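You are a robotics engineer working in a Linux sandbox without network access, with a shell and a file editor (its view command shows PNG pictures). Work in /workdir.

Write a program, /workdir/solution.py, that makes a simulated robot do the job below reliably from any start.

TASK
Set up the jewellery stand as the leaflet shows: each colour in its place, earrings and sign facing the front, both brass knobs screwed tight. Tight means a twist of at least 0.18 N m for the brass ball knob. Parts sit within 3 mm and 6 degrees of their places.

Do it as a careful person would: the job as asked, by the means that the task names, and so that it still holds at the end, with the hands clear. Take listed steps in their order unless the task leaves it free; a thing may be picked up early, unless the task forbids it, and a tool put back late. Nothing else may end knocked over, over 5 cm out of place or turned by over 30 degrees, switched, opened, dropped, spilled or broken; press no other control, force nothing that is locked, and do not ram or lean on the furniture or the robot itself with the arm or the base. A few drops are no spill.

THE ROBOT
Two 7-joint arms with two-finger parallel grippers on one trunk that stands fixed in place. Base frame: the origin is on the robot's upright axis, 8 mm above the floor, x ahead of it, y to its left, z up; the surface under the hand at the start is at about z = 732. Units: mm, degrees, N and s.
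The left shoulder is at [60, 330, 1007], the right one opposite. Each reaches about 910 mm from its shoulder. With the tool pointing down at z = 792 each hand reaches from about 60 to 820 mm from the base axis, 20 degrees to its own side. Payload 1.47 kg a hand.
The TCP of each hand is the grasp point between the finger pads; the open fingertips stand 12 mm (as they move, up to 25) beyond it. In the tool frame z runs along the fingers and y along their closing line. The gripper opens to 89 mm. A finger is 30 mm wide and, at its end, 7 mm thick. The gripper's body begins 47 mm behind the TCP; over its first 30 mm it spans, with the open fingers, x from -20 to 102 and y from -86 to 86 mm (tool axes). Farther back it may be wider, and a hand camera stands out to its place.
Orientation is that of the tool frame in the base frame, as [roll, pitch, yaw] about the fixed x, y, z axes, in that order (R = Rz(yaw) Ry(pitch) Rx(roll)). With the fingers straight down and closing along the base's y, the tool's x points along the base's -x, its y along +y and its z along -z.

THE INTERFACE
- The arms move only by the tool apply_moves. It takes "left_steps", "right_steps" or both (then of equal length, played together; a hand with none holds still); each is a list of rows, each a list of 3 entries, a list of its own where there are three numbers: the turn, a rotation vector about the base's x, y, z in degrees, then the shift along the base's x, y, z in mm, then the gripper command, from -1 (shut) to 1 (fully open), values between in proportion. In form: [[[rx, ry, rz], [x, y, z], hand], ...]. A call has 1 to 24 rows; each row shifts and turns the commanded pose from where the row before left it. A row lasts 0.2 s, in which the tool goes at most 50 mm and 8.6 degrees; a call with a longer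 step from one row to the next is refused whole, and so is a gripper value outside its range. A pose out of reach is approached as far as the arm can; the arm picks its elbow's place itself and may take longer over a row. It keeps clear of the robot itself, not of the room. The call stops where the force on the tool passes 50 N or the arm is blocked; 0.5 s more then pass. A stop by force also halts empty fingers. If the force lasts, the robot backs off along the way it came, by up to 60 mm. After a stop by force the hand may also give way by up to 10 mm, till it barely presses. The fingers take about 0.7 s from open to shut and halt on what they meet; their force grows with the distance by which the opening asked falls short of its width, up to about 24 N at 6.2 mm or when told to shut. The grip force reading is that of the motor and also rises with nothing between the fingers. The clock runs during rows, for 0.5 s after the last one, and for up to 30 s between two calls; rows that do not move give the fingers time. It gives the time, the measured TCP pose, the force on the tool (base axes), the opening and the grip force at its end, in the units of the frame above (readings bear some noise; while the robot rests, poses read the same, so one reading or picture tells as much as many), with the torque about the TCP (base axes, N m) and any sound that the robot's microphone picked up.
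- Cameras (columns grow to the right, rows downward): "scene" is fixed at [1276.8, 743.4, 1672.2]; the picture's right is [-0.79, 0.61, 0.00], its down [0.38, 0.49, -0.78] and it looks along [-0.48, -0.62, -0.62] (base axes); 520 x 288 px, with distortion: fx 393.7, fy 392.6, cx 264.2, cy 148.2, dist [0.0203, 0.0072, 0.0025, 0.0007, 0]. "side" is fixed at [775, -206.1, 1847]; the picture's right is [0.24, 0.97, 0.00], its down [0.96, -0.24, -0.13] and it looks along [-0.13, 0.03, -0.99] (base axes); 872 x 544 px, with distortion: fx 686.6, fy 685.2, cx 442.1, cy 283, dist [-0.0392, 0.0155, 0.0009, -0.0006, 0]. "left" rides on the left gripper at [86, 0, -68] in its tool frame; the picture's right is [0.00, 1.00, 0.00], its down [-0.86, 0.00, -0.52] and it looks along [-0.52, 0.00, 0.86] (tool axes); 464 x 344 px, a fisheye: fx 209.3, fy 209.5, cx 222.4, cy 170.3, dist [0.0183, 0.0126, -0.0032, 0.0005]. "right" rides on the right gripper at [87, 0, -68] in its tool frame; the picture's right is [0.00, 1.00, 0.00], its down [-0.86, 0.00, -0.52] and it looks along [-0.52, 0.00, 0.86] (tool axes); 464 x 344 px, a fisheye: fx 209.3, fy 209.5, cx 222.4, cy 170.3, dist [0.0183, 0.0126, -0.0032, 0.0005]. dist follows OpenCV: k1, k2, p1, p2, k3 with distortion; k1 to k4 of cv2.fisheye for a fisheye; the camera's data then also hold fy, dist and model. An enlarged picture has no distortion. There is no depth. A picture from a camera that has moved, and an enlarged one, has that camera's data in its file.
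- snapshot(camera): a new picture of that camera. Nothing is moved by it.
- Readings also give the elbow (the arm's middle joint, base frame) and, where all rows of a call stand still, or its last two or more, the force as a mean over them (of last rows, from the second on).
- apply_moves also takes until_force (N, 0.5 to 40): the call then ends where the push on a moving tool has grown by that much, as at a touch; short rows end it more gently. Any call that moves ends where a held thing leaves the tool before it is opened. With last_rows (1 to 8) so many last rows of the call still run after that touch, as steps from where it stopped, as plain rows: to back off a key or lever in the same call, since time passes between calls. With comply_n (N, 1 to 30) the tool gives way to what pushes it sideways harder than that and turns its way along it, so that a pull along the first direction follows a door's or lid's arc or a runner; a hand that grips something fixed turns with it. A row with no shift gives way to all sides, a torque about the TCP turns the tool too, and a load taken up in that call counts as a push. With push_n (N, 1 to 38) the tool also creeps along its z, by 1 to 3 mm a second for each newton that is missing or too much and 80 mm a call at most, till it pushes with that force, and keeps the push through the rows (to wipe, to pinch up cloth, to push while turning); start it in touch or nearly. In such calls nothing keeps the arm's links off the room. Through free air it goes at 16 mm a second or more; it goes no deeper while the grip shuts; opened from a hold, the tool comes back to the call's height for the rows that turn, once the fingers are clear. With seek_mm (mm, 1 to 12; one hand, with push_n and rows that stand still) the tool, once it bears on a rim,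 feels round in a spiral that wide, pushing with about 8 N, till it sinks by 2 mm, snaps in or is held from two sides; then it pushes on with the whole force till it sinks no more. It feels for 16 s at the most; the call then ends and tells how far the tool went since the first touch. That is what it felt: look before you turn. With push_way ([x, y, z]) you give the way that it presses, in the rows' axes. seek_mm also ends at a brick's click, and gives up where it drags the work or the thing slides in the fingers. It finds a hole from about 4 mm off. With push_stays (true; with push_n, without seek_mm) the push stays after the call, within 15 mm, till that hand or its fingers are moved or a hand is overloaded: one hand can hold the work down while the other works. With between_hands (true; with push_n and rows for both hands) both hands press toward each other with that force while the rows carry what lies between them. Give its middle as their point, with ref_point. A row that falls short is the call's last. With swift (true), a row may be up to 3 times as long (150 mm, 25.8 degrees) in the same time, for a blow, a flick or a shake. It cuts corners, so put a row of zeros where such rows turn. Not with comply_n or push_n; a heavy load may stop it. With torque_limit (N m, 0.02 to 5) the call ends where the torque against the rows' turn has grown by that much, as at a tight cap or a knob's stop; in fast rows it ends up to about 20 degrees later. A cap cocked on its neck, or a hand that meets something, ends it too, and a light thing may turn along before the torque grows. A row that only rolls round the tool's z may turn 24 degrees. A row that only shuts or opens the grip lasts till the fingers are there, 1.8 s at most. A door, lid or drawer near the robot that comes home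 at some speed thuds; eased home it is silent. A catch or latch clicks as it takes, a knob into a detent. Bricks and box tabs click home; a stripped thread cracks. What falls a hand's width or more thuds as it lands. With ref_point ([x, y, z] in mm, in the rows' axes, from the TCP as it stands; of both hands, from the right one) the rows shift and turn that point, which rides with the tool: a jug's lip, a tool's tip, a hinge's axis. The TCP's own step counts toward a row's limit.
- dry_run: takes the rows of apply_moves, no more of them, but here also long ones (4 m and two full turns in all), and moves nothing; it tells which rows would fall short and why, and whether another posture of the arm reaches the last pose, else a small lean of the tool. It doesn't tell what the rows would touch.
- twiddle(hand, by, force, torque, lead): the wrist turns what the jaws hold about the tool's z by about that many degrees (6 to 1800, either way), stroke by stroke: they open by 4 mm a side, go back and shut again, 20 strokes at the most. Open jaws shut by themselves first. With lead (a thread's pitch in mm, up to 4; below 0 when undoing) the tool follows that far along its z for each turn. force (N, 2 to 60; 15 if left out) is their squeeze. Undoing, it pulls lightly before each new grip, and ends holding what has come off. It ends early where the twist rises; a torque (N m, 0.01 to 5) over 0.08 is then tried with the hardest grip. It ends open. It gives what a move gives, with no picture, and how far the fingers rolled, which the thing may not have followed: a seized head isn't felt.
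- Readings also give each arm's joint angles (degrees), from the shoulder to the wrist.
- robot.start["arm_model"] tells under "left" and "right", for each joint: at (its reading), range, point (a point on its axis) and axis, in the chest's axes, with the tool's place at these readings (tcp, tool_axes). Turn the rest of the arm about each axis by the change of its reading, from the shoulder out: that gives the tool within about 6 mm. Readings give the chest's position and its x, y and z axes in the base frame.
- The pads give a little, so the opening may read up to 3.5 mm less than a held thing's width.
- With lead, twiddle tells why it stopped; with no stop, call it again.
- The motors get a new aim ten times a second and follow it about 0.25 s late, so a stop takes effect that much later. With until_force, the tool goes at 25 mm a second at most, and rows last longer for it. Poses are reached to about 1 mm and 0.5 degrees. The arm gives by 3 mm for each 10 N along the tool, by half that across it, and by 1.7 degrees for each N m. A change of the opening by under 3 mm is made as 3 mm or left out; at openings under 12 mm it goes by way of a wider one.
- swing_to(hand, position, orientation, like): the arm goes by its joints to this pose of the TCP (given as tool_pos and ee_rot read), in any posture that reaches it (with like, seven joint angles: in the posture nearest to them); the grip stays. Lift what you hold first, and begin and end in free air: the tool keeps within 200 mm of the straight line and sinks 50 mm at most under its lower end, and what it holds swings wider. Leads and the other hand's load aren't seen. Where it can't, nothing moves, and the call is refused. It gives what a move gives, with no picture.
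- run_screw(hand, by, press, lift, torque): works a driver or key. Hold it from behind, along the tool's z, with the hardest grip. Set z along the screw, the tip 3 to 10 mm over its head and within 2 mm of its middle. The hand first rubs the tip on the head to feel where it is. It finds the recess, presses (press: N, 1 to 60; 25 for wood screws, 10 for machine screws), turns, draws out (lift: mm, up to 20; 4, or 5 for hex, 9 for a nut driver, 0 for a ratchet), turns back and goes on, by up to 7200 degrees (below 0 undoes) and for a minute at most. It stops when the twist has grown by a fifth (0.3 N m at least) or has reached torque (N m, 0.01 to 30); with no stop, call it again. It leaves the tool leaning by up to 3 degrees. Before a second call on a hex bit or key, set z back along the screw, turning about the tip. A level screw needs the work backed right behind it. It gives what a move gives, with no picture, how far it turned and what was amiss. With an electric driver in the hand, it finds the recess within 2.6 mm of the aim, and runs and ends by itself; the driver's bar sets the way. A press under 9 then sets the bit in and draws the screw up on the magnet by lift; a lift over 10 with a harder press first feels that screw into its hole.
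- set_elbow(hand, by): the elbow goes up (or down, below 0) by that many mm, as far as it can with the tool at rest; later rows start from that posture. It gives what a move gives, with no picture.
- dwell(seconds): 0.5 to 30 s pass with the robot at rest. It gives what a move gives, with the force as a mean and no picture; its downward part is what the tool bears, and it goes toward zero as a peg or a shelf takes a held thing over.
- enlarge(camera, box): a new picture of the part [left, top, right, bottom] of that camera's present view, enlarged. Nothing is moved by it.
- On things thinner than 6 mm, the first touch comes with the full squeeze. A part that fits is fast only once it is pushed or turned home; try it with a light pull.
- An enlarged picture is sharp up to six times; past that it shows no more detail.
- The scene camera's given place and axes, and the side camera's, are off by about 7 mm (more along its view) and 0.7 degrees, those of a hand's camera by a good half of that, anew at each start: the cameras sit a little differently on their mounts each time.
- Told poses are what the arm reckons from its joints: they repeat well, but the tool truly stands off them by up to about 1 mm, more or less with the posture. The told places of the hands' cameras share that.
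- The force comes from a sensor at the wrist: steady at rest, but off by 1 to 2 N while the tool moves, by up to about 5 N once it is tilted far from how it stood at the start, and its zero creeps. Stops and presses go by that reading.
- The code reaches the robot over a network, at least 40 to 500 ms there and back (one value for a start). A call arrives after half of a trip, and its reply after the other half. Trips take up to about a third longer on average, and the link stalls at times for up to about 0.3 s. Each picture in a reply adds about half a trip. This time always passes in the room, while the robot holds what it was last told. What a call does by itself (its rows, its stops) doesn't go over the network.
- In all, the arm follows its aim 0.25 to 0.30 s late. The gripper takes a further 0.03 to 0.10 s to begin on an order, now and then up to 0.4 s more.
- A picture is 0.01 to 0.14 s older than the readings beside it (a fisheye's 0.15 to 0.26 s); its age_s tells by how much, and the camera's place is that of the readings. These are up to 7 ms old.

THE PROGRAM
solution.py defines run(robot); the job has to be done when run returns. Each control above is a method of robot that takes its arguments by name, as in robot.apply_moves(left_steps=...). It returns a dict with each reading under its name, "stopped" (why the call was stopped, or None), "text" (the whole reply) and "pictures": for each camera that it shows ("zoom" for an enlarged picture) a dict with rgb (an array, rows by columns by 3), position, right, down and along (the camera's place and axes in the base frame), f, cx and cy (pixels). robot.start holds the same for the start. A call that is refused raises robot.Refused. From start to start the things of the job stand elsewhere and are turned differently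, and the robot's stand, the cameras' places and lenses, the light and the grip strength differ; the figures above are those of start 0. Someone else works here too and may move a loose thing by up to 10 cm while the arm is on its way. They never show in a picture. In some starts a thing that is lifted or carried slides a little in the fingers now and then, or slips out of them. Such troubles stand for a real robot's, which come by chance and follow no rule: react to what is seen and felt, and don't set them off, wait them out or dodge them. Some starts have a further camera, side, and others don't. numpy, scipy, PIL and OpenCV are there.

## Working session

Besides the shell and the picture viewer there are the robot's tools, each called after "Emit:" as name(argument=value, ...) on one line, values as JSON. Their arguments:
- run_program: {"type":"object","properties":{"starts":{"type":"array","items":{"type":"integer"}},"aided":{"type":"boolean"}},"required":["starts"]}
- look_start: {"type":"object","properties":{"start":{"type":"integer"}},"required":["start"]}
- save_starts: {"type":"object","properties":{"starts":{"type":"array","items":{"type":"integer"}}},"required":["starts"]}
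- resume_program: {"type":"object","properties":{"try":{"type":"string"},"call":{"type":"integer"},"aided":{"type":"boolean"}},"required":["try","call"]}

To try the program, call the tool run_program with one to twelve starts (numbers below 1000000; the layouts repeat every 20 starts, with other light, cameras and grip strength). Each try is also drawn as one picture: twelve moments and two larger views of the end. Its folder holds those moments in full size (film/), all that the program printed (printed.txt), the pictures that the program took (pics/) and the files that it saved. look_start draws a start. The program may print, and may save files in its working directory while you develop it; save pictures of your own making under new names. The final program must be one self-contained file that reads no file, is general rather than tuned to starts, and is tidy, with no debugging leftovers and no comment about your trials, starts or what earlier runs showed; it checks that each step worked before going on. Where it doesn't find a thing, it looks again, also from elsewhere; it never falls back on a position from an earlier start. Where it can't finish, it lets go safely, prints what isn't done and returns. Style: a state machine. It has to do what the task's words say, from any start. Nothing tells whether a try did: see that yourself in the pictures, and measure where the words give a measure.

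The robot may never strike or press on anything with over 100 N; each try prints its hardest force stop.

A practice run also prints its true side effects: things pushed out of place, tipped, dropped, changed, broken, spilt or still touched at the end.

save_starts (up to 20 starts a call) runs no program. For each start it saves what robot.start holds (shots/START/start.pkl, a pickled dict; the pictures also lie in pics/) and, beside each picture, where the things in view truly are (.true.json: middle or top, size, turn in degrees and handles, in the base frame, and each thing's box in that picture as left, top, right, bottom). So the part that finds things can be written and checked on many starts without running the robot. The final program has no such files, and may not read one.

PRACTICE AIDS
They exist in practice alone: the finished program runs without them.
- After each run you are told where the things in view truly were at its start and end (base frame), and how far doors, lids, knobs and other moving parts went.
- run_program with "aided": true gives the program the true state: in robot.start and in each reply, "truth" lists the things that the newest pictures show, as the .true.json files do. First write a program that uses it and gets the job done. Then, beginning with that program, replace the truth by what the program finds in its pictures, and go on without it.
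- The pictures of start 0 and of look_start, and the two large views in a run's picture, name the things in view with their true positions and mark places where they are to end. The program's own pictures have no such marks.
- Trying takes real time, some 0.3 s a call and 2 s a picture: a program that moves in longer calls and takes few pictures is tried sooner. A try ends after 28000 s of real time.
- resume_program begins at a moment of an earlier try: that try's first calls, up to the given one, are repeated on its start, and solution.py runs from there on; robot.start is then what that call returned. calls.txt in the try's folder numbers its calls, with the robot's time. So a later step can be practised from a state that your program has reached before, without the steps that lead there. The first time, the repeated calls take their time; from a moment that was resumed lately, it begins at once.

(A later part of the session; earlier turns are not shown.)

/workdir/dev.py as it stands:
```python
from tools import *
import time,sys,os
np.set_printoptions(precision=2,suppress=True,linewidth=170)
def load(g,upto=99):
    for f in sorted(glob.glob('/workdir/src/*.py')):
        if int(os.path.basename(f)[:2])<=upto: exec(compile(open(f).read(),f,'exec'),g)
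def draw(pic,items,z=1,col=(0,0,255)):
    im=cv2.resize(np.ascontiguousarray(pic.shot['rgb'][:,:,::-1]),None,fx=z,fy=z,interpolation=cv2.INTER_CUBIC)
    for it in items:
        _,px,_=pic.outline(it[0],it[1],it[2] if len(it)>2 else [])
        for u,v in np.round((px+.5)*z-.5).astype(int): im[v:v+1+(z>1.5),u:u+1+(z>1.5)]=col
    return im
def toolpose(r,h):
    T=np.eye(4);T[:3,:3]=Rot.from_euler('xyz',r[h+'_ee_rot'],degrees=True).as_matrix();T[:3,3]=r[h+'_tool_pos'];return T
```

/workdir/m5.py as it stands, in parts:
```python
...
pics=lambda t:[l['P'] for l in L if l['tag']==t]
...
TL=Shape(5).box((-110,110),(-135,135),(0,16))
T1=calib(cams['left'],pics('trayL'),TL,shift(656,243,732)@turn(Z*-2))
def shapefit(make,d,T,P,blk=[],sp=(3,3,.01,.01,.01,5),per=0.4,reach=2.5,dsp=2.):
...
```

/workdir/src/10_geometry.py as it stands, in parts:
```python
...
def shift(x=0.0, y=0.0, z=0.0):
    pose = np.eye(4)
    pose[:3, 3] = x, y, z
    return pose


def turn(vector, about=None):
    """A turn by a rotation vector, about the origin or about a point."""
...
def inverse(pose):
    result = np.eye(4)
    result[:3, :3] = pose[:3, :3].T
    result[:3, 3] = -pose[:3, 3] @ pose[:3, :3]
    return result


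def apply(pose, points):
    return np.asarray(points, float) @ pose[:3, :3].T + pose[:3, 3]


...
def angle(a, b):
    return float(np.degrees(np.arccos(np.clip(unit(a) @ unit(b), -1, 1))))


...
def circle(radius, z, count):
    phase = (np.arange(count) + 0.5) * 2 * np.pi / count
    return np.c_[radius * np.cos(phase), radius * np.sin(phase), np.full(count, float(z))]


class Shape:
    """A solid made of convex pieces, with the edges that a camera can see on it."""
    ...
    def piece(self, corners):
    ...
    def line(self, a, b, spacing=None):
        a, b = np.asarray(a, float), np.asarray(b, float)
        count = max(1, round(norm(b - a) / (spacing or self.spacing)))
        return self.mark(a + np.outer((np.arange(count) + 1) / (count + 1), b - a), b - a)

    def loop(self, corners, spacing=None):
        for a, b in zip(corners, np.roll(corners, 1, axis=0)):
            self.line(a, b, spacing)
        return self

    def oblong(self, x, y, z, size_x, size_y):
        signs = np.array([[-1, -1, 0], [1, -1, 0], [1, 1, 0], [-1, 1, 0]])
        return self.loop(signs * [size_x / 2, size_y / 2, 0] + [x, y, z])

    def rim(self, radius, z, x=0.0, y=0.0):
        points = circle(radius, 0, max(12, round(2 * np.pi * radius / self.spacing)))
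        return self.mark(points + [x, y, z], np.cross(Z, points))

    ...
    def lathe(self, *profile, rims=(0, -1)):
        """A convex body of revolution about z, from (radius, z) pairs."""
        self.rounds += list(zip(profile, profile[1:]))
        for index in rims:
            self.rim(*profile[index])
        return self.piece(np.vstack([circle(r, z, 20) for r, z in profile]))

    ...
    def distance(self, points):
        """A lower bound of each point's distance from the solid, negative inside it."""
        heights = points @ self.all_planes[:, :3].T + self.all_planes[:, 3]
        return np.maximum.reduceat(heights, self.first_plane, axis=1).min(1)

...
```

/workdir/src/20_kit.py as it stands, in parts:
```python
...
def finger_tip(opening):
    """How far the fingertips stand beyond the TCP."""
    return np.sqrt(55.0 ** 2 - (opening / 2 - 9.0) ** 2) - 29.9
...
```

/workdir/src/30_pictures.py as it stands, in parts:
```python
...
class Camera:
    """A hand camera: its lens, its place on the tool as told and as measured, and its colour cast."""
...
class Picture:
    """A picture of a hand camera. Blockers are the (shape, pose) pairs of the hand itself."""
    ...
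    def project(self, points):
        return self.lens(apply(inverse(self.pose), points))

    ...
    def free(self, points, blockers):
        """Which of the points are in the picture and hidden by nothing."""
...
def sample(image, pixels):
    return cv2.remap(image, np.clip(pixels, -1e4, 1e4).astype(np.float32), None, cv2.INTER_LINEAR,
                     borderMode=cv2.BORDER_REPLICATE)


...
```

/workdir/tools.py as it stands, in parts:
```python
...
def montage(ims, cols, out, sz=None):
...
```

View /workdir/v/a.png

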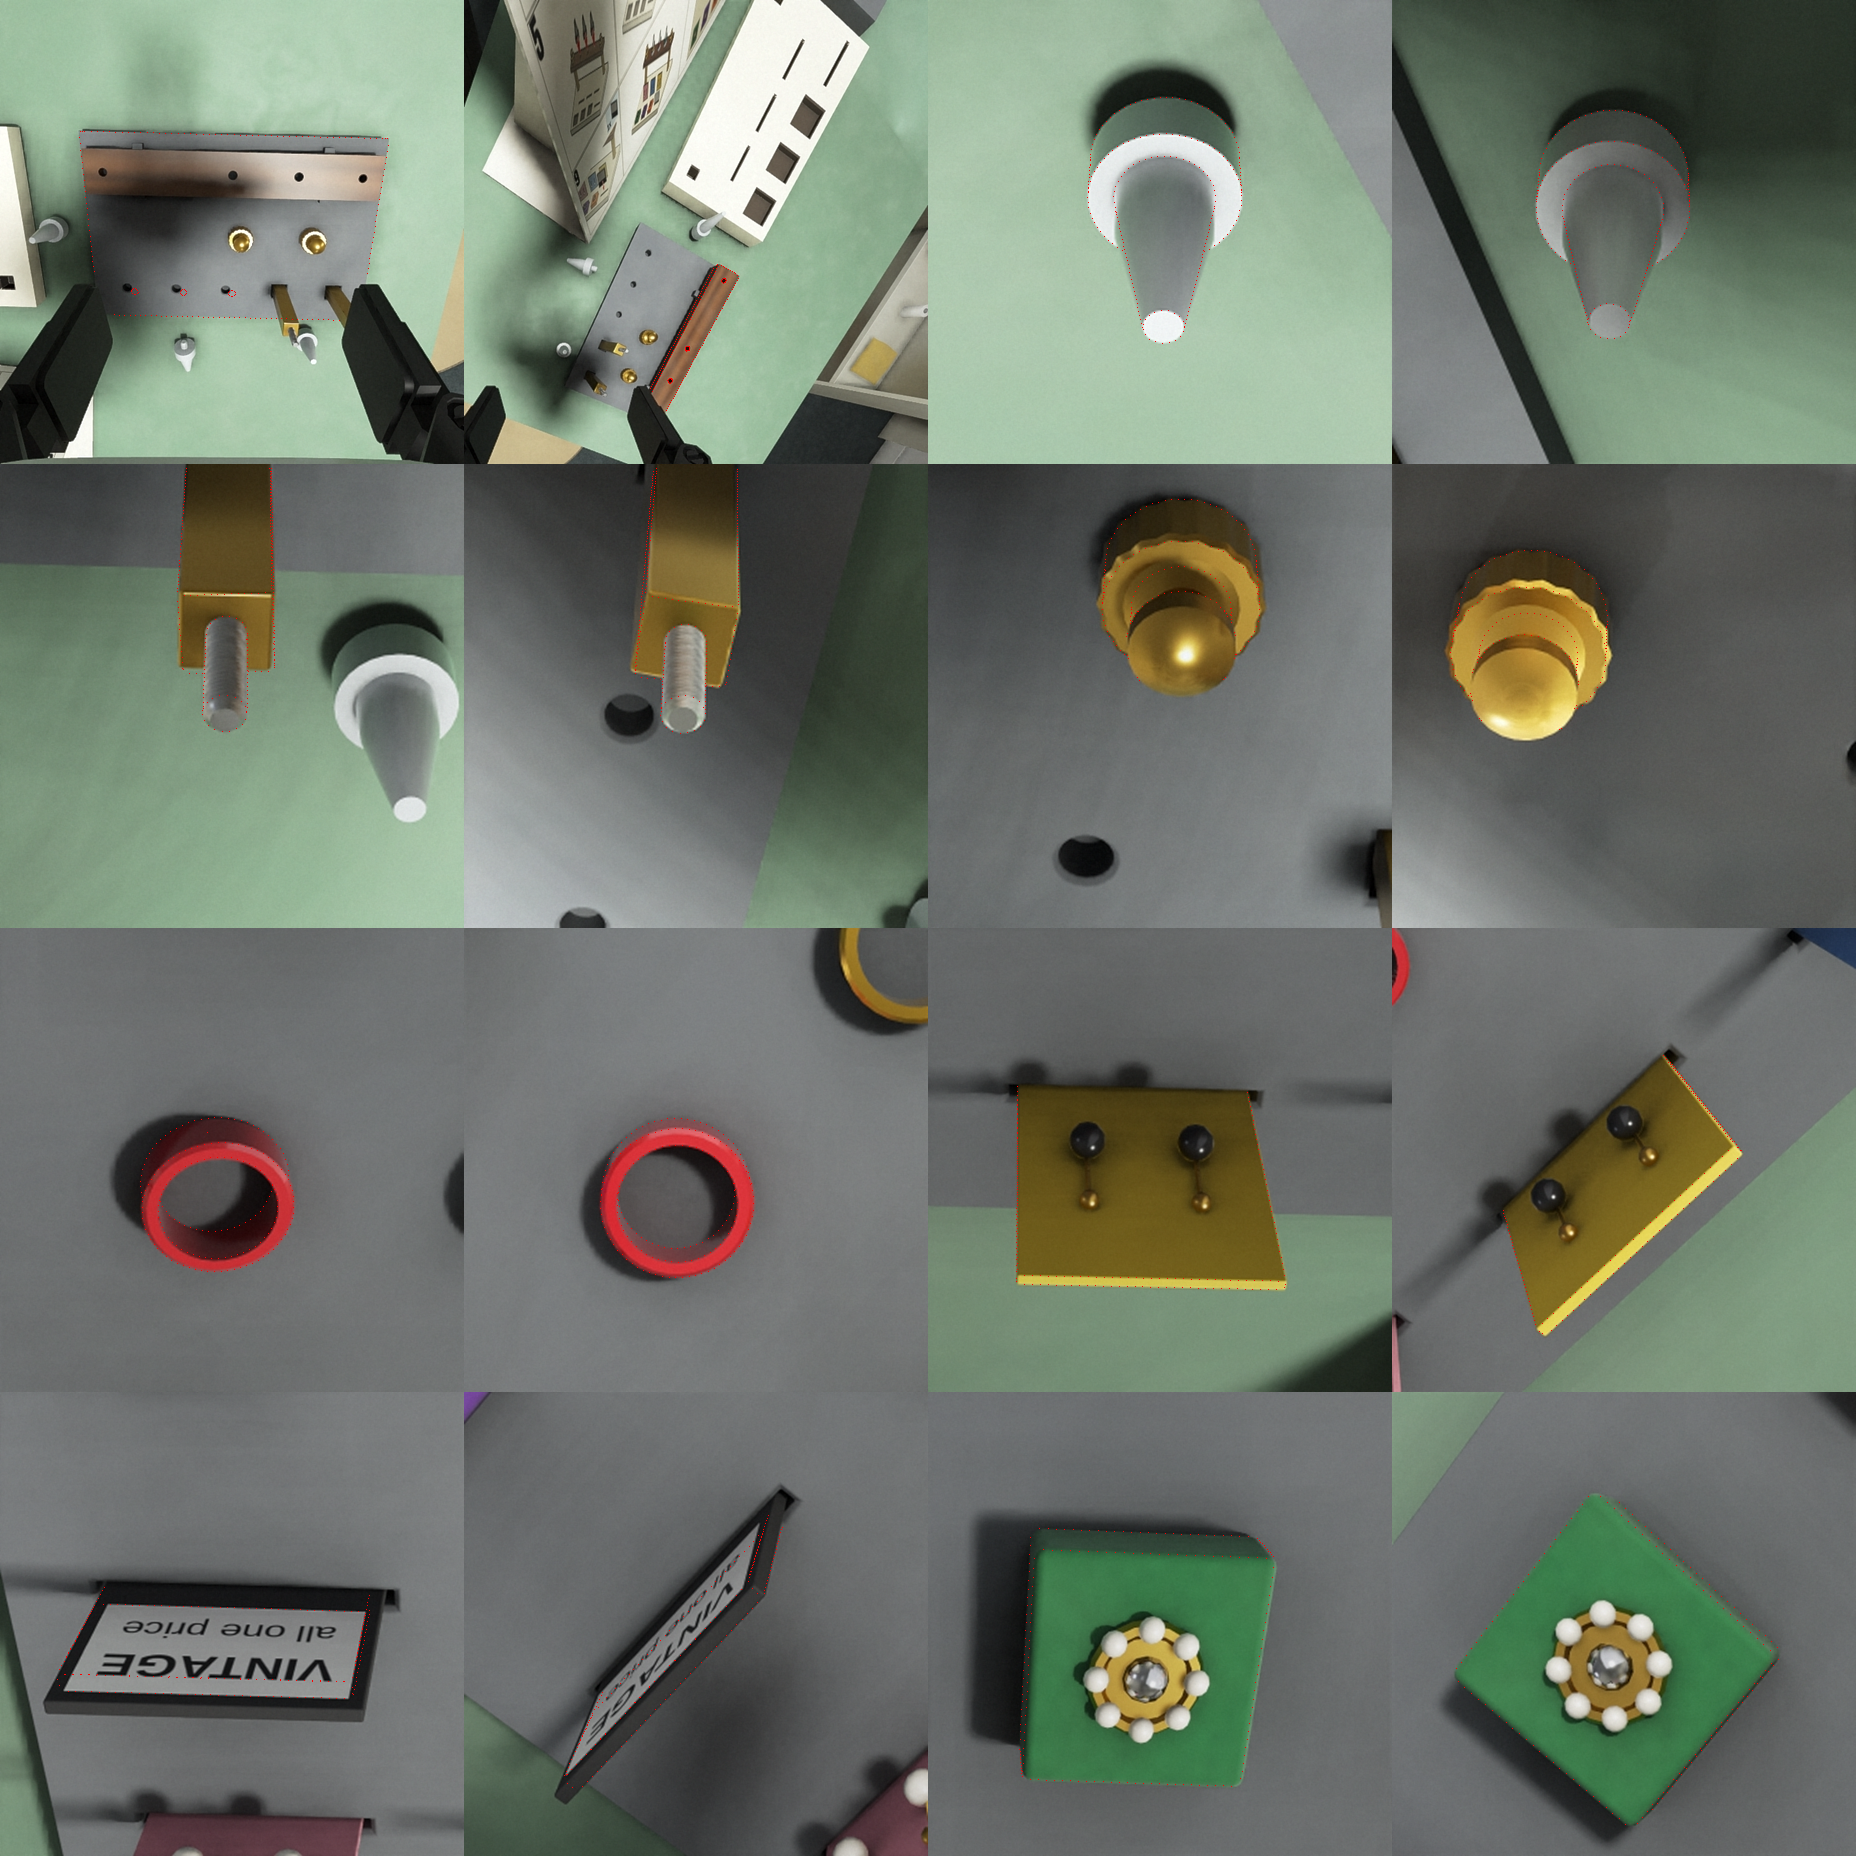

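```bash
cd /workdir; cat > m6.py <<'E'
from m5 import *
ims=[]
def tray(d):
    s=Shape(1).box((-d[0],d[0]),(-d[1],d[1]),(0,d[2]),spacing=6.1)
    for y in (d[3],d[3]+d[4],d[3]+2*d[4]): s.rim(d[5],d[2],d[6],y)
    return s
TR=shift(648.9,-451.3,732.5)@turn(-1.8*Z)
shapefit(tray,[100,150,16,3,55,4.5,-67],TR,pics('trayR'))
print('posts on tray',apply(inverse(TR),[[581.3,-505,0],[579.5,-565,0],[711.5,-452.6,0]]),'cards',apply(inverse(T1),[[583.6,245,0],[647.8,330,0]]))
shapefit(plinth,(17.1,6.15,53.7,43.5,6.75,61.8,122,-66,75,-4,60,70,106,95,150),T0,pics('plinth'),reach=1,sp=(1,1,.1,.01,.01,1))
blk=[(TL,T1)]
def sign(d): return Shape(1.53).box((-d[0],d[0]),(-d[1],d[1]),(0,d[2])).loop([[d[0],-d[3],d[4]],[d[0],d[3],d[4]],[d[0],d[3],d[5]],[d[0],-d[3],d[5]]])
ims+=shapefit(sign,[1.5,29,48,26.5,19,45.5],shift(647.3,329.5,737.5)@turn(-2*Z)@turn(Y),pics('sign'),blk,sp=(3,3,.01,.5,3,5),reach=1.6)[:2]
p=pics('card')[0];C=shift(583.63,245.03,737)@turn(-1.87*Z)@turn(1.19*Y)
for px,x in (((1089-928,1199-928),2.5),((1202-928,1202-928),2.5),((1087-928,1140-928),4.5),((1196-928,1143-928),4.5),((1150-928,1280-928),1.2)):
    e=apply(inverse(C),p.eye);r=C[:3,:3].T@p.ray(px);print(e+r*(x-e[0])/r[0])
def pad(d):
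    s=Shape(1.53).box((-d[0],d[0]),(-d[0],d[0]),(0,d[1]))
    for a in np.arange(8)*np.pi/4: s.rim(d[2],d[3],d[4]*np.cos(a),d[4]*np.sin(a))
    return s
ims+=shapefit(pad,[20,16,2,20,8],shift(724.2,240.1,748.5)@turn(-2*Z),pics('pad'),reach=1.6)[:1]
def fing(d):
    def mk(p):
        s=Shape(1.03);t=finger_tip(p.opening)+d[0];h=p.opening/2+d[1]
        for side in(-1,1):
            a=np.radians([0,30,60,90]);q=np.c_[d[2]-d[4]+d[4]*np.cos(a),t-d[4]+d[4]*np.sin(a)];q=np.r_[q,q*[-1,1],[[d[2],t-38],[-d[2],t-38]]]
            s.piece([[x,side*y,z] for x,z in q for y in(h,h+d[3])])
            s.line([-d[2],side*h,t-32],[-d[2],side*h,t-4.6]).line([-12.2,side*h,t],[12.2,side*h,t]).line([d[2],side*(h+d[3]),t-20],[d[2],side*(h+d[3]),t-4.6])
            k=d[4]*(1-.7071);s.line([d[2]-k,side*(h+2),t-k],[d[2]-k,side*(h+d[3]),t-k],.41)
            s.line([d[5],side*(h+d[6]),t-28],[d[5],side*(h+d[6]),t-12.2])
        return s
    return mk
F=pics('fing');print([p.opening for p in F])
ims+=shapefit(fing,[0,0,16,6,3,7,12],[p.tool for p in F],F,None,sp=(2,2,.01,.5,.5,.5),per=.01,reach=1.6)[1:6]
montage(ims,4,'v/a.png')
E
python3 m6.py | tail -n +7
```

```text
tray [100.05 150.04  15.52   5.04  54.82   5.11 -65.61] pose [ 648.85 -451.24  732.5 ] [-0.   -0.    0.33] 0.3108329895500034
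posts on tray [[ -65.88  -55.8  -732.5 ]
 [ -65.79 -115.82 -732.5 ]
 [  62.61    0.67 -732.5 ]] cards [[ -74.68   -0.12 -732.76]
 [ -13.23   86.89 -732.76]]
plinth [ 16.45   5.51  52.99  42.96   6.07  61.07 121.95 -65.99  75.03  -4.04  60.01  70.06 106.12  95.   150.03] pose [667.69 -86.87 733.21] [ 0. -0.  0.] 0.5853789567284253
sign [ 1.38 29.   48.68 26.18 16.94 48.85] pose [647.29 328.81 737.5 ] [0.28 0.87 0.14] 0.7534454755628938
[ 2.5  10.95 46.45]
[  2.5  -11.15  46.55]
[ 4.5  10.89 31.81]
[  4.5  -11.3   31.91]
[ 1.2   0.39 65.55]
pad [19.76 16.69  2.06 21.19  8.54] pose [724.24 240.2  748.5 ] [0.   0.   0.22] 0.6473018999182576
[88.9, 88.9, 61.9, 61.9, 35.9, 12.7, 0.0]
fing [-2.48  0.14 15.34  6.98  1.84  2.6  13.72] pose [ 801.45 -150.69  949.73] [ 0.13 -0.   -0.33] 0.0059017925088921674
```

View /workdir/v/a.png

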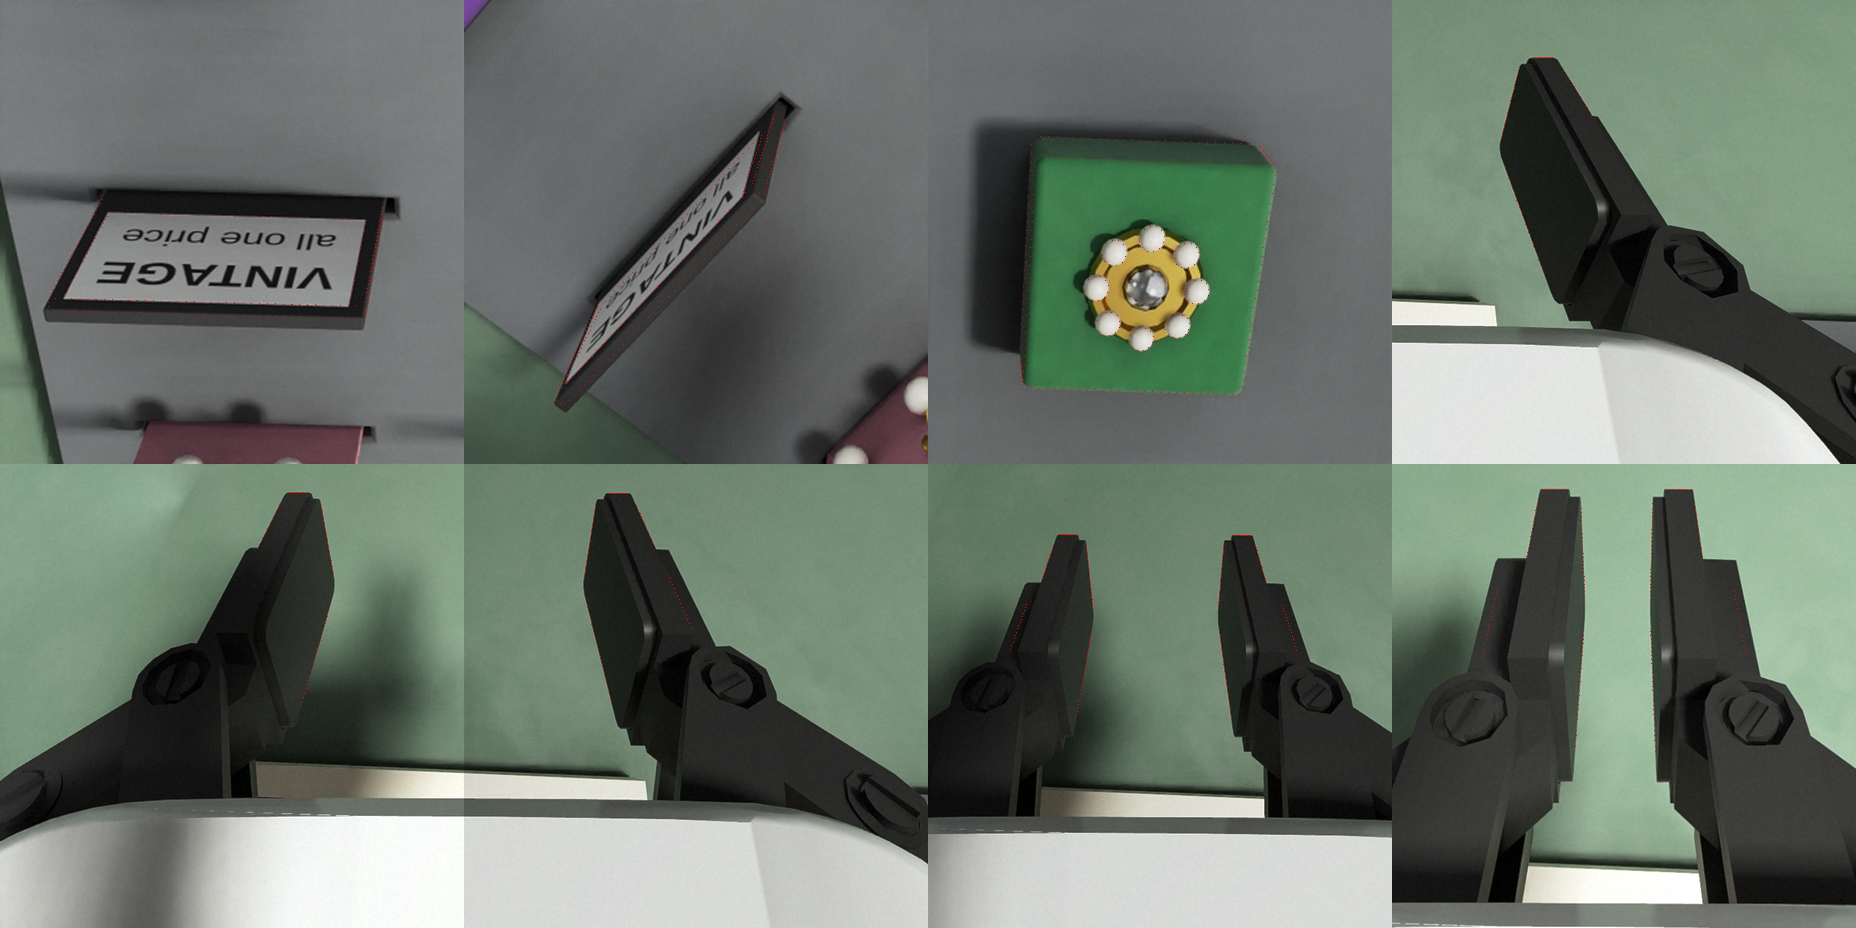

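```bash
cd /workdir; cat > m6.py <<'E'
from m5 import *
ims=[]
blk=[(TL,T1)]
def sign(d): return Shape(1.53).box((-d[0],d[0]),(-d[1],d[1]),(0,d[2])).loop([[d[0],-d[3],d[4]],[d[0],d[3],d[4]],[d[0],d[3],d[5]],[d[0],-d[3],d[5]]])
ims+=shapefit(sign,[1.5,29,52,26,17,49],shift(647.3,329,737.5)@turn(-2*Z)@turn(Y),pics('sign'),blk,sp=(3,3,.01,.5,3,5),reach=1.6)[:1]
def fing(d):
    def mk(p):
        s=Shape(1.03);t=finger_tip(p.opening);h=p.opening/2+d[1]
        for side in(-1,1):
            for w,tt,y0,y1,r in((d[2],t,2,d[3],3),(d[4],t-d[0],0,2,2)):
                a=np.radians([0,30,60,90]);q=np.c_[w-r+r*np.cos(a),tt-r+r*np.sin(a)];q=np.r_[q,q*[-1,1],[[w,t-38],[-w,t-38]]]
                s.piece([[x,side*(h+y),z] for x,z in q for y in(y0,y1)])
            s.line([-d[4],side*h,t-32],[-d[4],side*h,t-4.6]).line([-12.2,side*h,t-d[0]],[12.2,side*h,t-d[0]]).line([d[2],side*(h+d[3]),t-18],[d[2],side*(h+d[3]),t-4.6])
            k=3*(1-.7071);s.line([d[2]-k,side*(h+2.5),t-k],[d[2]-k,side*(h+6.5),t-k],.41)
            s.line([d[5],side*(h+d[6]),t-28],[d[5],side*(h+d[6]),t-12.2])
        return s
    return mk
F=pics('fing')
ims+=shapefit(fing,[1,0,16,7,15,7,12.5],[p.tool@shift(1,0,-1.8) for p in F],F,None,sp=(2,2,2,.5,.5,.5),per=.01,reach=1.6,dsp=.3)[2:6]
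print(F[0].tool[:3,3],F[0].tool[:3,:3])
montage(ims[:4],4,'v/a.png')
E
python3 m6.py | tail -n +7
```

```text
sign [ 1.43 28.76 53.28 26.   18.11 49.86] pose [647.74 328.64 737.5 ] [0.29 0.89 0.07] 0.7619283572947714
fing [ 0.76  0.14 15.61  6.96 15.1   7.48 13.97] pose [ 799.83 -150.7   950.42] [ 0.17 -0.02 -0.28] 0.003511831080549726
[ 799.91 -150.31  949.73] [[ 0.5  -0.    0.87]
 [ 0.01 -1.   -0.01]
 [ 0.87  0.01 -0.5 ]]
```

View /workdir/v/a.png

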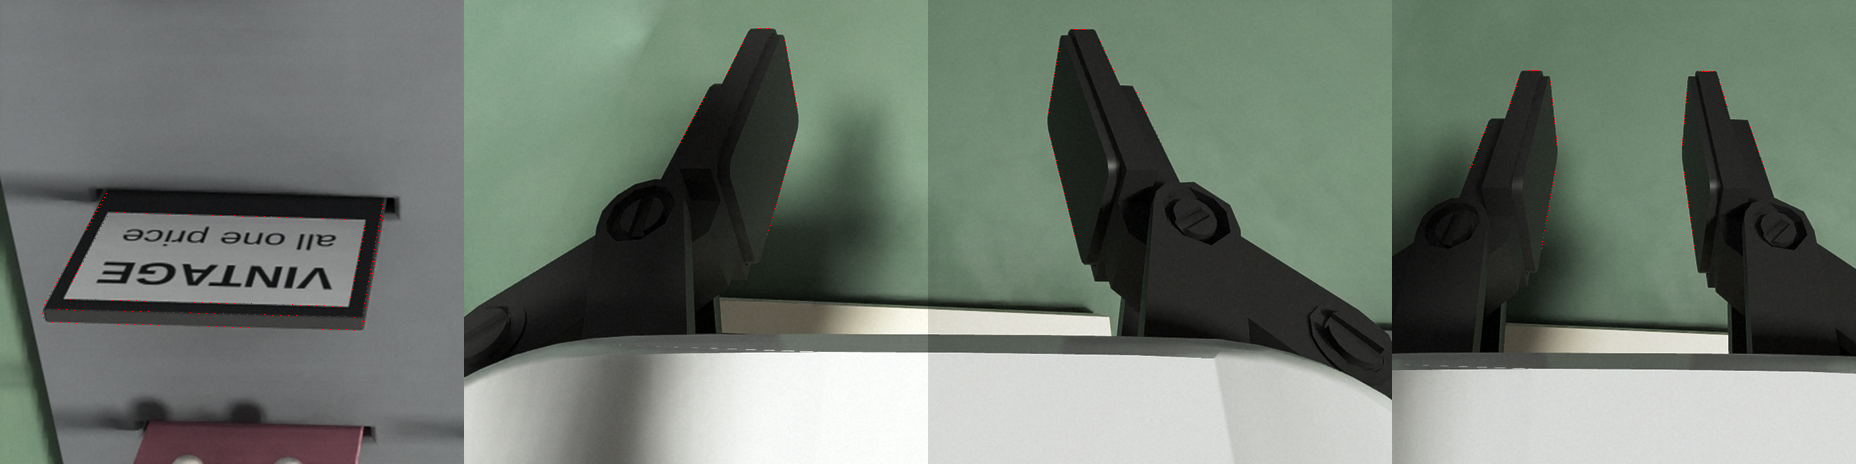

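```bash
cd /workdir
cat > src/20_kit.py <<'E'
# ---------------------------------------------------------------------------
# The kit. In each thing's own frame x is its front and z = 0 its underside.
# ---------------------------------------------------------------------------

OPEN = 88.9
NOMINAL_TABLE = 738.0
PLINTH_TOP, TRAY_TOP = 24.0, 16.0
POST_FLOOR, SLOT_FLOOR, POCKET_FLOOR, TRAY_FLOOR = 9.0, 12.0, 19.0, 4.6
POST_SHOULDER, POST_HEIGHT, BRIDGE_THICKNESS, PEG, COLLAR_TOP = 87.0, 107.0, 12.0, 9.0, 20.0
POST_X, POST_YS = -66.0, (-122.0, 122.0)
CONE_YS = (-62.0, 0.0, 62.0)
SLOT_X, SLOT_YS = -4.0, (-75.0, 0.0, 75.0)
FRONT_X, POCKET_YS, SIGN_Y = 60.0, (-110.0, -40.0, 30.0), 106.0

# The leaflet's colours, from left to right as seen from the front.
LEAFLET_COLOURS = {
    "ring": ("gold", "red", "teal"),
    "card": ("pink", "blue", "yellow"),
    "pad": ("green", "purple", "orange"),
}


def finger_tip(opening):
    """How far the fingertips stand beyond the TCP; their links swing out as they close."""
    return np.sqrt(55.0 ** 2 - (opening / 2 - 9.0) ** 2) - 29.9


def hand_boxes(opening):
    """The gripper as boxes in the tool frame: first the two fingertips, last the camera."""
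    tip, half = finger_tip(opening), opening / 2
    knuckle = np.interp(opening, [0, 45, OPEN], [53, 73, 87])
    boxes = [((-15.7, 15.7), (side * half, side * (half + 7)), (tip - 40, tip)) for side in (-1, 1)]
    for side in (-1, 1):
        boxes += [((-7.5, 7.5), (side * (half + 6), side * (half + 14)), (tip - 40, tip - 6)),
                  ((-15, 15), (side * (half + 2), side * (half + 19)), (tip - 56, tip - 38)),
                  ((-10, 10), (side * (half + 10), side * (half + 35)), (tip - 75, tip - 50)),
                  ((-7, 7), (side * 30, side * knuckle), (-90, tip - 60))]
    return boxes + [((-24, 24), (-53, 53), (-85, -47)), ((-37, 37), (-51, 51), (-150, -85)),
                    ((-58, -30), (-20, 20), (-122, -76)), ((37, 75), (-6, 6), (-125, -88)),
                    ((74, 110), (-14, 14), (-96, -60))]


def hand_shape(opening):
    """What the hand camera sees of its own gripper."""
    shape = Shape()
    for box in hand_boxes(opening)[:-3]:
        shape.box(*box, edges=False)
    return shape


def finger_shape(opening):
    """The fingers with the edges that they show to the hand camera."""
    shape, tip, half = Shape(1.0), finger_tip(opening), opening / 2 + 0.1
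    for side in (-1, 1):
        shape.box((-14, 14), (side * (half + 1), side * (half + 6)), (tip - 30, tip - 2), edges=False)
        shape.line([-15.1, side * half, tip - 32], [-15.1, side * half, tip - 4.5])
        shape.line([-12, side * half, tip - 0.8], [12, side * half, tip - 0.8])
        shape.line([15.6, side * (half + 7), tip - 18], [15.6, side * (half + 7), tip - 4.5])
        shape.line([14.7, side * (half + 2.5), tip - 0.9], [14.7, side * (half + 6.5), tip - 0.9], 0.4)
        shape.line([7.5, side * (half + 14), tip - 28], [7.5, side * (half + 14), tip - 12])
    return shape


def plinth_shape():
    shape = Shape(2.5).box((-95, 95), (-150, 150), (0, PLINTH_TOP), edges=False)
    shape.oblong(0, 0, PLINTH_TOP, 190, 300, 5.0).oblong(FRONT_X, SIGN_Y, PLINTH_TOP, 6.1, 61.1)
    for x, ys, size in ((POST_X, POST_YS, (16.5, 16.5)), (SLOT_X, SLOT_YS, (5.5, 53)), (FRONT_X, POCKET_YS, (43, 43))):
        for y in ys:
            shape.oblong(x, y, PLINTH_TOP, *size)
    return shape


def leaflet_shape():
    """The leaning sheet, with its origin in the middle of its lower edge, and the prop behind it."""
    shape = Shape(8.0).box((-3, 0), (-210, 210), (0, 300), edges=False, pose=turn(-30 * Y))
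    shape.loop(apply(turn(-30 * Y), [[0, -210, 3], [0, 210, 3], [0, 210, 300], [0, -210, 300]]))
    return shape.piece([[x, y, z] for x, z in ((-5, 0), (-200, 0), (-200, 5), (-145, 240)) for y in (-205, 205)])


def bridge_shape():
    shape = Shape(1.2).box((-21, 21), (-140, 140), (0, BRIDGE_THICKNESS), spacing=3.0)
    for radius, ys in ((3.85, POST_YS), (4.2, CONE_YS)):
        for y in ys:
            shape.rim(radius, BRIDGE_THICKNESS, y=y)
    return shape


def knob_shape():
    latitudes = np.radians(np.arange(-50, 81, 13))
    ball = zip(8.2 * np.cos(latitudes), 22.5 + 8.2 * np.sin(latitudes))
    return Shape(1.5).lathe((12, 0), (12, 12.7)).lathe((7.6, 12.7), (7.6, 19), rims=()).lathe(*ball, rims=())


def ring_shape():
    shape, outer, inner = Shape(1.5), circle(11.5, 0, 16), circle(9.3, 0, 16)
    for i in range(16):
        wall = np.array([outer[i - 1], outer[i], inner[i - 1], inner[i]])
        shape.piece(np.vstack([wall, wall + 8 * Z]))
    shape.rounds.append(((11.5, 0.5), (11.5, 7.5)))
    return shape.rim(11.5, 0.4).rim(11.5, 7.6).rim(9.1, 0.2).rim(9.1, 7.8)


def card_shape():
    shape = Shape(2.0).box((-1.2, 1.2), (-25, 25), (0, 64))
    for y in (-11, 11):
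        shape.box((1.2, 7.8), (y - 3, y + 3), (27.5, 34.5), edges=False)
        shape.box((1.2, 4.5), (y - 2, y + 2), (34.5, 47.5), edges=False)
    return shape


def sign_shape():
    shape = Shape(2.0).box((-1.5, 1.5), (-29, 29), (0, 52))
    return shape.loop([[1.5, -26, 17], [1.5, 26, 17], [1.5, 26, 49], [1.5, -26, 49]])


PLINTH, LEAFLET = plinth_shape(), leaflet_shape()
TRAYS = {
    "frame tray": Shape(6.0).box((-100, 100), (-150, 150), (0, TRAY_TOP)),
    "jewellery tray": Shape(6.0).box((-110, 110), (-135, 135), (0, TRAY_TOP)),
}
SHAPES = {
    "post": Shape(1.2).box((-7, 7), (-7, 7), (0, POST_SHOULDER), spacing=2.5).lathe((3, POST_SHOULDER), (3, 106.4)),
    "bridge": bridge_shape(),
    "knob": knob_shape(),
    "cone": Shape(1.5).lathe((12.5, PEG), (12.5, COLLAR_TOP)).lathe((8.25, COLLAR_TOP), (3, 53))
                      .lathe((3.8, 0.5), (3.8, PEG)),
    "ring": ring_shape(),
    "card": card_shape(),
    "pad": Shape(2.5).box((-19.8, 19.8), (-19.8, 19.8), (0, 15.9)).lathe((10, 15.9), (9, 22.5), rims=()),
    "sign": sign_shape(),
}
E
python3 - <<'E'
s=open('/workdir/src/10_geometry.py').read()
s=s.replace("def oblong(self, x, y, z, size_x, size_y):","def oblong(self, x, y, z, size_x, size_y, spacing=None):").replace("0] + [x, y, z])","0] + [x, y, z], spacing)")
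open('/workdir/src/10_geometry.py','w').write(s)
E
cat > m7.py <<'E'
from dev import *
load(globals())
NAMES={'post':'post','bridge':'bridge','cone':'cone','wide':'ring','card':'card','pad':'pad'}
def tpose(t):
    k=[v for n,v in NAMES.items() if n in t['name']]
    if not k: return None,None
    k=k[0];c=t['centre'];return k,shift(c[0],c[1],t['foot_top_z'][0])@turn(Z*(t['yaw']-90))@shift(-3.3 if k=='card' else 0)
out={}
for f in sorted(glob.glob('data/*.pkl')):
    L=pickle.load(open(f,'rb'));S=L[-1]['start'];T=L[-1]['truth']
    pl=[t for t in T if 'plinth' in t['name']][0];P=shift(*pl['centre'])@shift(z=-12)@turn(Z*(pl['yaw']%180-90))
    for h in('left','right'):
        cam=Camera(S['pictures'][h],toolpose(S,h))
        get=lambda t:[Picture(l['pic'],cam) for l in L[:-1] if l['tag']==t and l['cam']==h]
        p=get('plinth')[0];Q=fit([p],PLINTH,P,[],10,10,1);cam.mount=inverse(p.tool)@P@inverse(Q)@p.pose
        med=lambda p,X:np.median(sample(p.rgb,p.project(X)[None])[0],0)
        g=np.mgrid[110:200:10,-150:150:10,0:1].reshape(3,-1).T;tab=med(p,apply(P,g))
        g=np.mgrid[-90:-20:10,-100:100:10,24:25].reshape(3,-1).T;out.setdefault('plinth',[]).append(med(p,apply(P,g))/tab*tab[1])
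        for p in get('areazoom')+get('areazoom2'):
            sgn=1 if h=='left' else -1
            g=np.mgrid[130:170:10,250:400:10,0:1].reshape(3,-1).T*[1,sgn,1];t2=med(p,apply(P,g));out.setdefault('table',[]).append(t2/tab*tab[1]);out.setdefault('rawtable',[]).append(t2/[.8,1,.77])
            g=np.mgrid[-50:30:10,260:400:10,16:17].reshape(3,-1).T*[1,sgn,1];out.setdefault('tray',[]).append(med(p,apply(P,g))/tab*tab[1])
            for t in T:
                k,W=tpose(t)
                if k is None or t['tilt']>3 or (h=='left')!=(k in('ring','card','pad')): continue
                sh=SHAPES[k];r=np.random.default_rng(0).uniform(sh.cloud.min(0),sh.cloud.max(0),(3000,3));r=r[sh.distance(r)<-.8][:40]
                X_=apply(W,r);ok=p.free(X_,[(Shape().box((0,2000),(-900,900),(0,P[2,3]+16),edges=False),np.eye(4))])
                if ok.sum()>5: out.setdefault(t['name'],[]).extend(sample(p.rgb,p.project(X_[ok])[None])[0]/tab*tab[1])
for k,v in out.items():
    v=np.array(v,np.float32)*np.float32([.8,1,.77]);hsv=cv2.cvtColor(v[None],cv2.COLOR_RGB2HSV)[0];m=np.degrees(np.angle((np.exp(1j*np.radians(hsv[:,0]))*hsv[:,1]).mean()))
    hsv[:,0]=(hsv[:,0]-m+180)%360-180+m
    print(f'{k:22}',*[np.percentile(hsv[:,i],[2,15,50,85,98]).round(2 if i==1 else 0) for i in range(3)])
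E
python3 m7.py
```

```text
plinth                 [ 60.  70.  84.  94. 124.] [0.1  0.11 0.13 0.15 0.17] [203. 216. 232. 252. 254.]
table                  [ 30.  92. 113. 116. 120.] [0.09 0.2  0.22 0.24 0.52] [113. 142. 172. 201. 219.]
rawtable               [ 22.  39. 109. 138. 160.] [0.01 0.13 0.17 0.21 0.51] [113. 145. 172. 201. 219.]
tray                   [ 92. 100. 106. 111. 117.] [0.07 0.08 0.08 0.09 0.09] [ 96. 111. 128. 153. 170.]
wide gold ring         [43. 46. 52. 62. 70.] [0.26 0.43 0.51 0.6  0.75] [ 53.  96. 149. 174. 193.]
pink earring card      [-1.  4. 10. 30. 81.] [0.11 0.17 0.3  0.36 0.42] [ 70.  94. 124. 179. 212.]
green brooch pad       [ 47.  57. 127. 130. 131.] [0.18 0.27 0.48 0.52 0.55] [ 56. 106. 128. 165. 208.]
wide red ring          [1. 2. 3. 6. 8.] [0.36 0.45 0.54 0.6  0.66] [ 81. 117. 140. 155. 169.]
blue earring card      [-273. -187. -157. -152. -149.] [0.07 0.12 0.4  0.48 0.53] [ 52.  69.  93. 147. 182.]
purple brooch pad      [-89. -87. -85.  48.  75.] [0.06 0.2  0.47 0.5  0.52] [ 62. 112. 136. 158. 200.]
yellow earring card    [46. 49. 52. 59. 74.] [0.13 0.5  0.66 0.74 0.78] [ 44.  77. 113. 170. 208.]
orange brooch pad      [22. 26. 29. 50. 67.] [0.22 0.34 0.74 0.78 0.81] [ 83. 129. 192. 216. 234.]
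square brass post      [ 43.  45.  50.  72. 113.] [0.09 0.16 0.42 0.55 0.62] [ 64.  81. 103. 215. 252.]
walnut bridge          [27. 29. 31. 32. 35.] [0.32 0.39 0.46 0.52 0.55] [ 54. 116. 138. 161. 181.]
grey ring cone         [ 84.  97. 105. 112. 129.] [0.08 0.09 0.11 0.13 0.16] [ 86. 139. 176. 218. 250.]
wide teal ring         [114. 148. 161. 167. 171.] [0.11 0.16 0.3  0.49 0.66] [ 38.  79. 142. 177. 203.]
```

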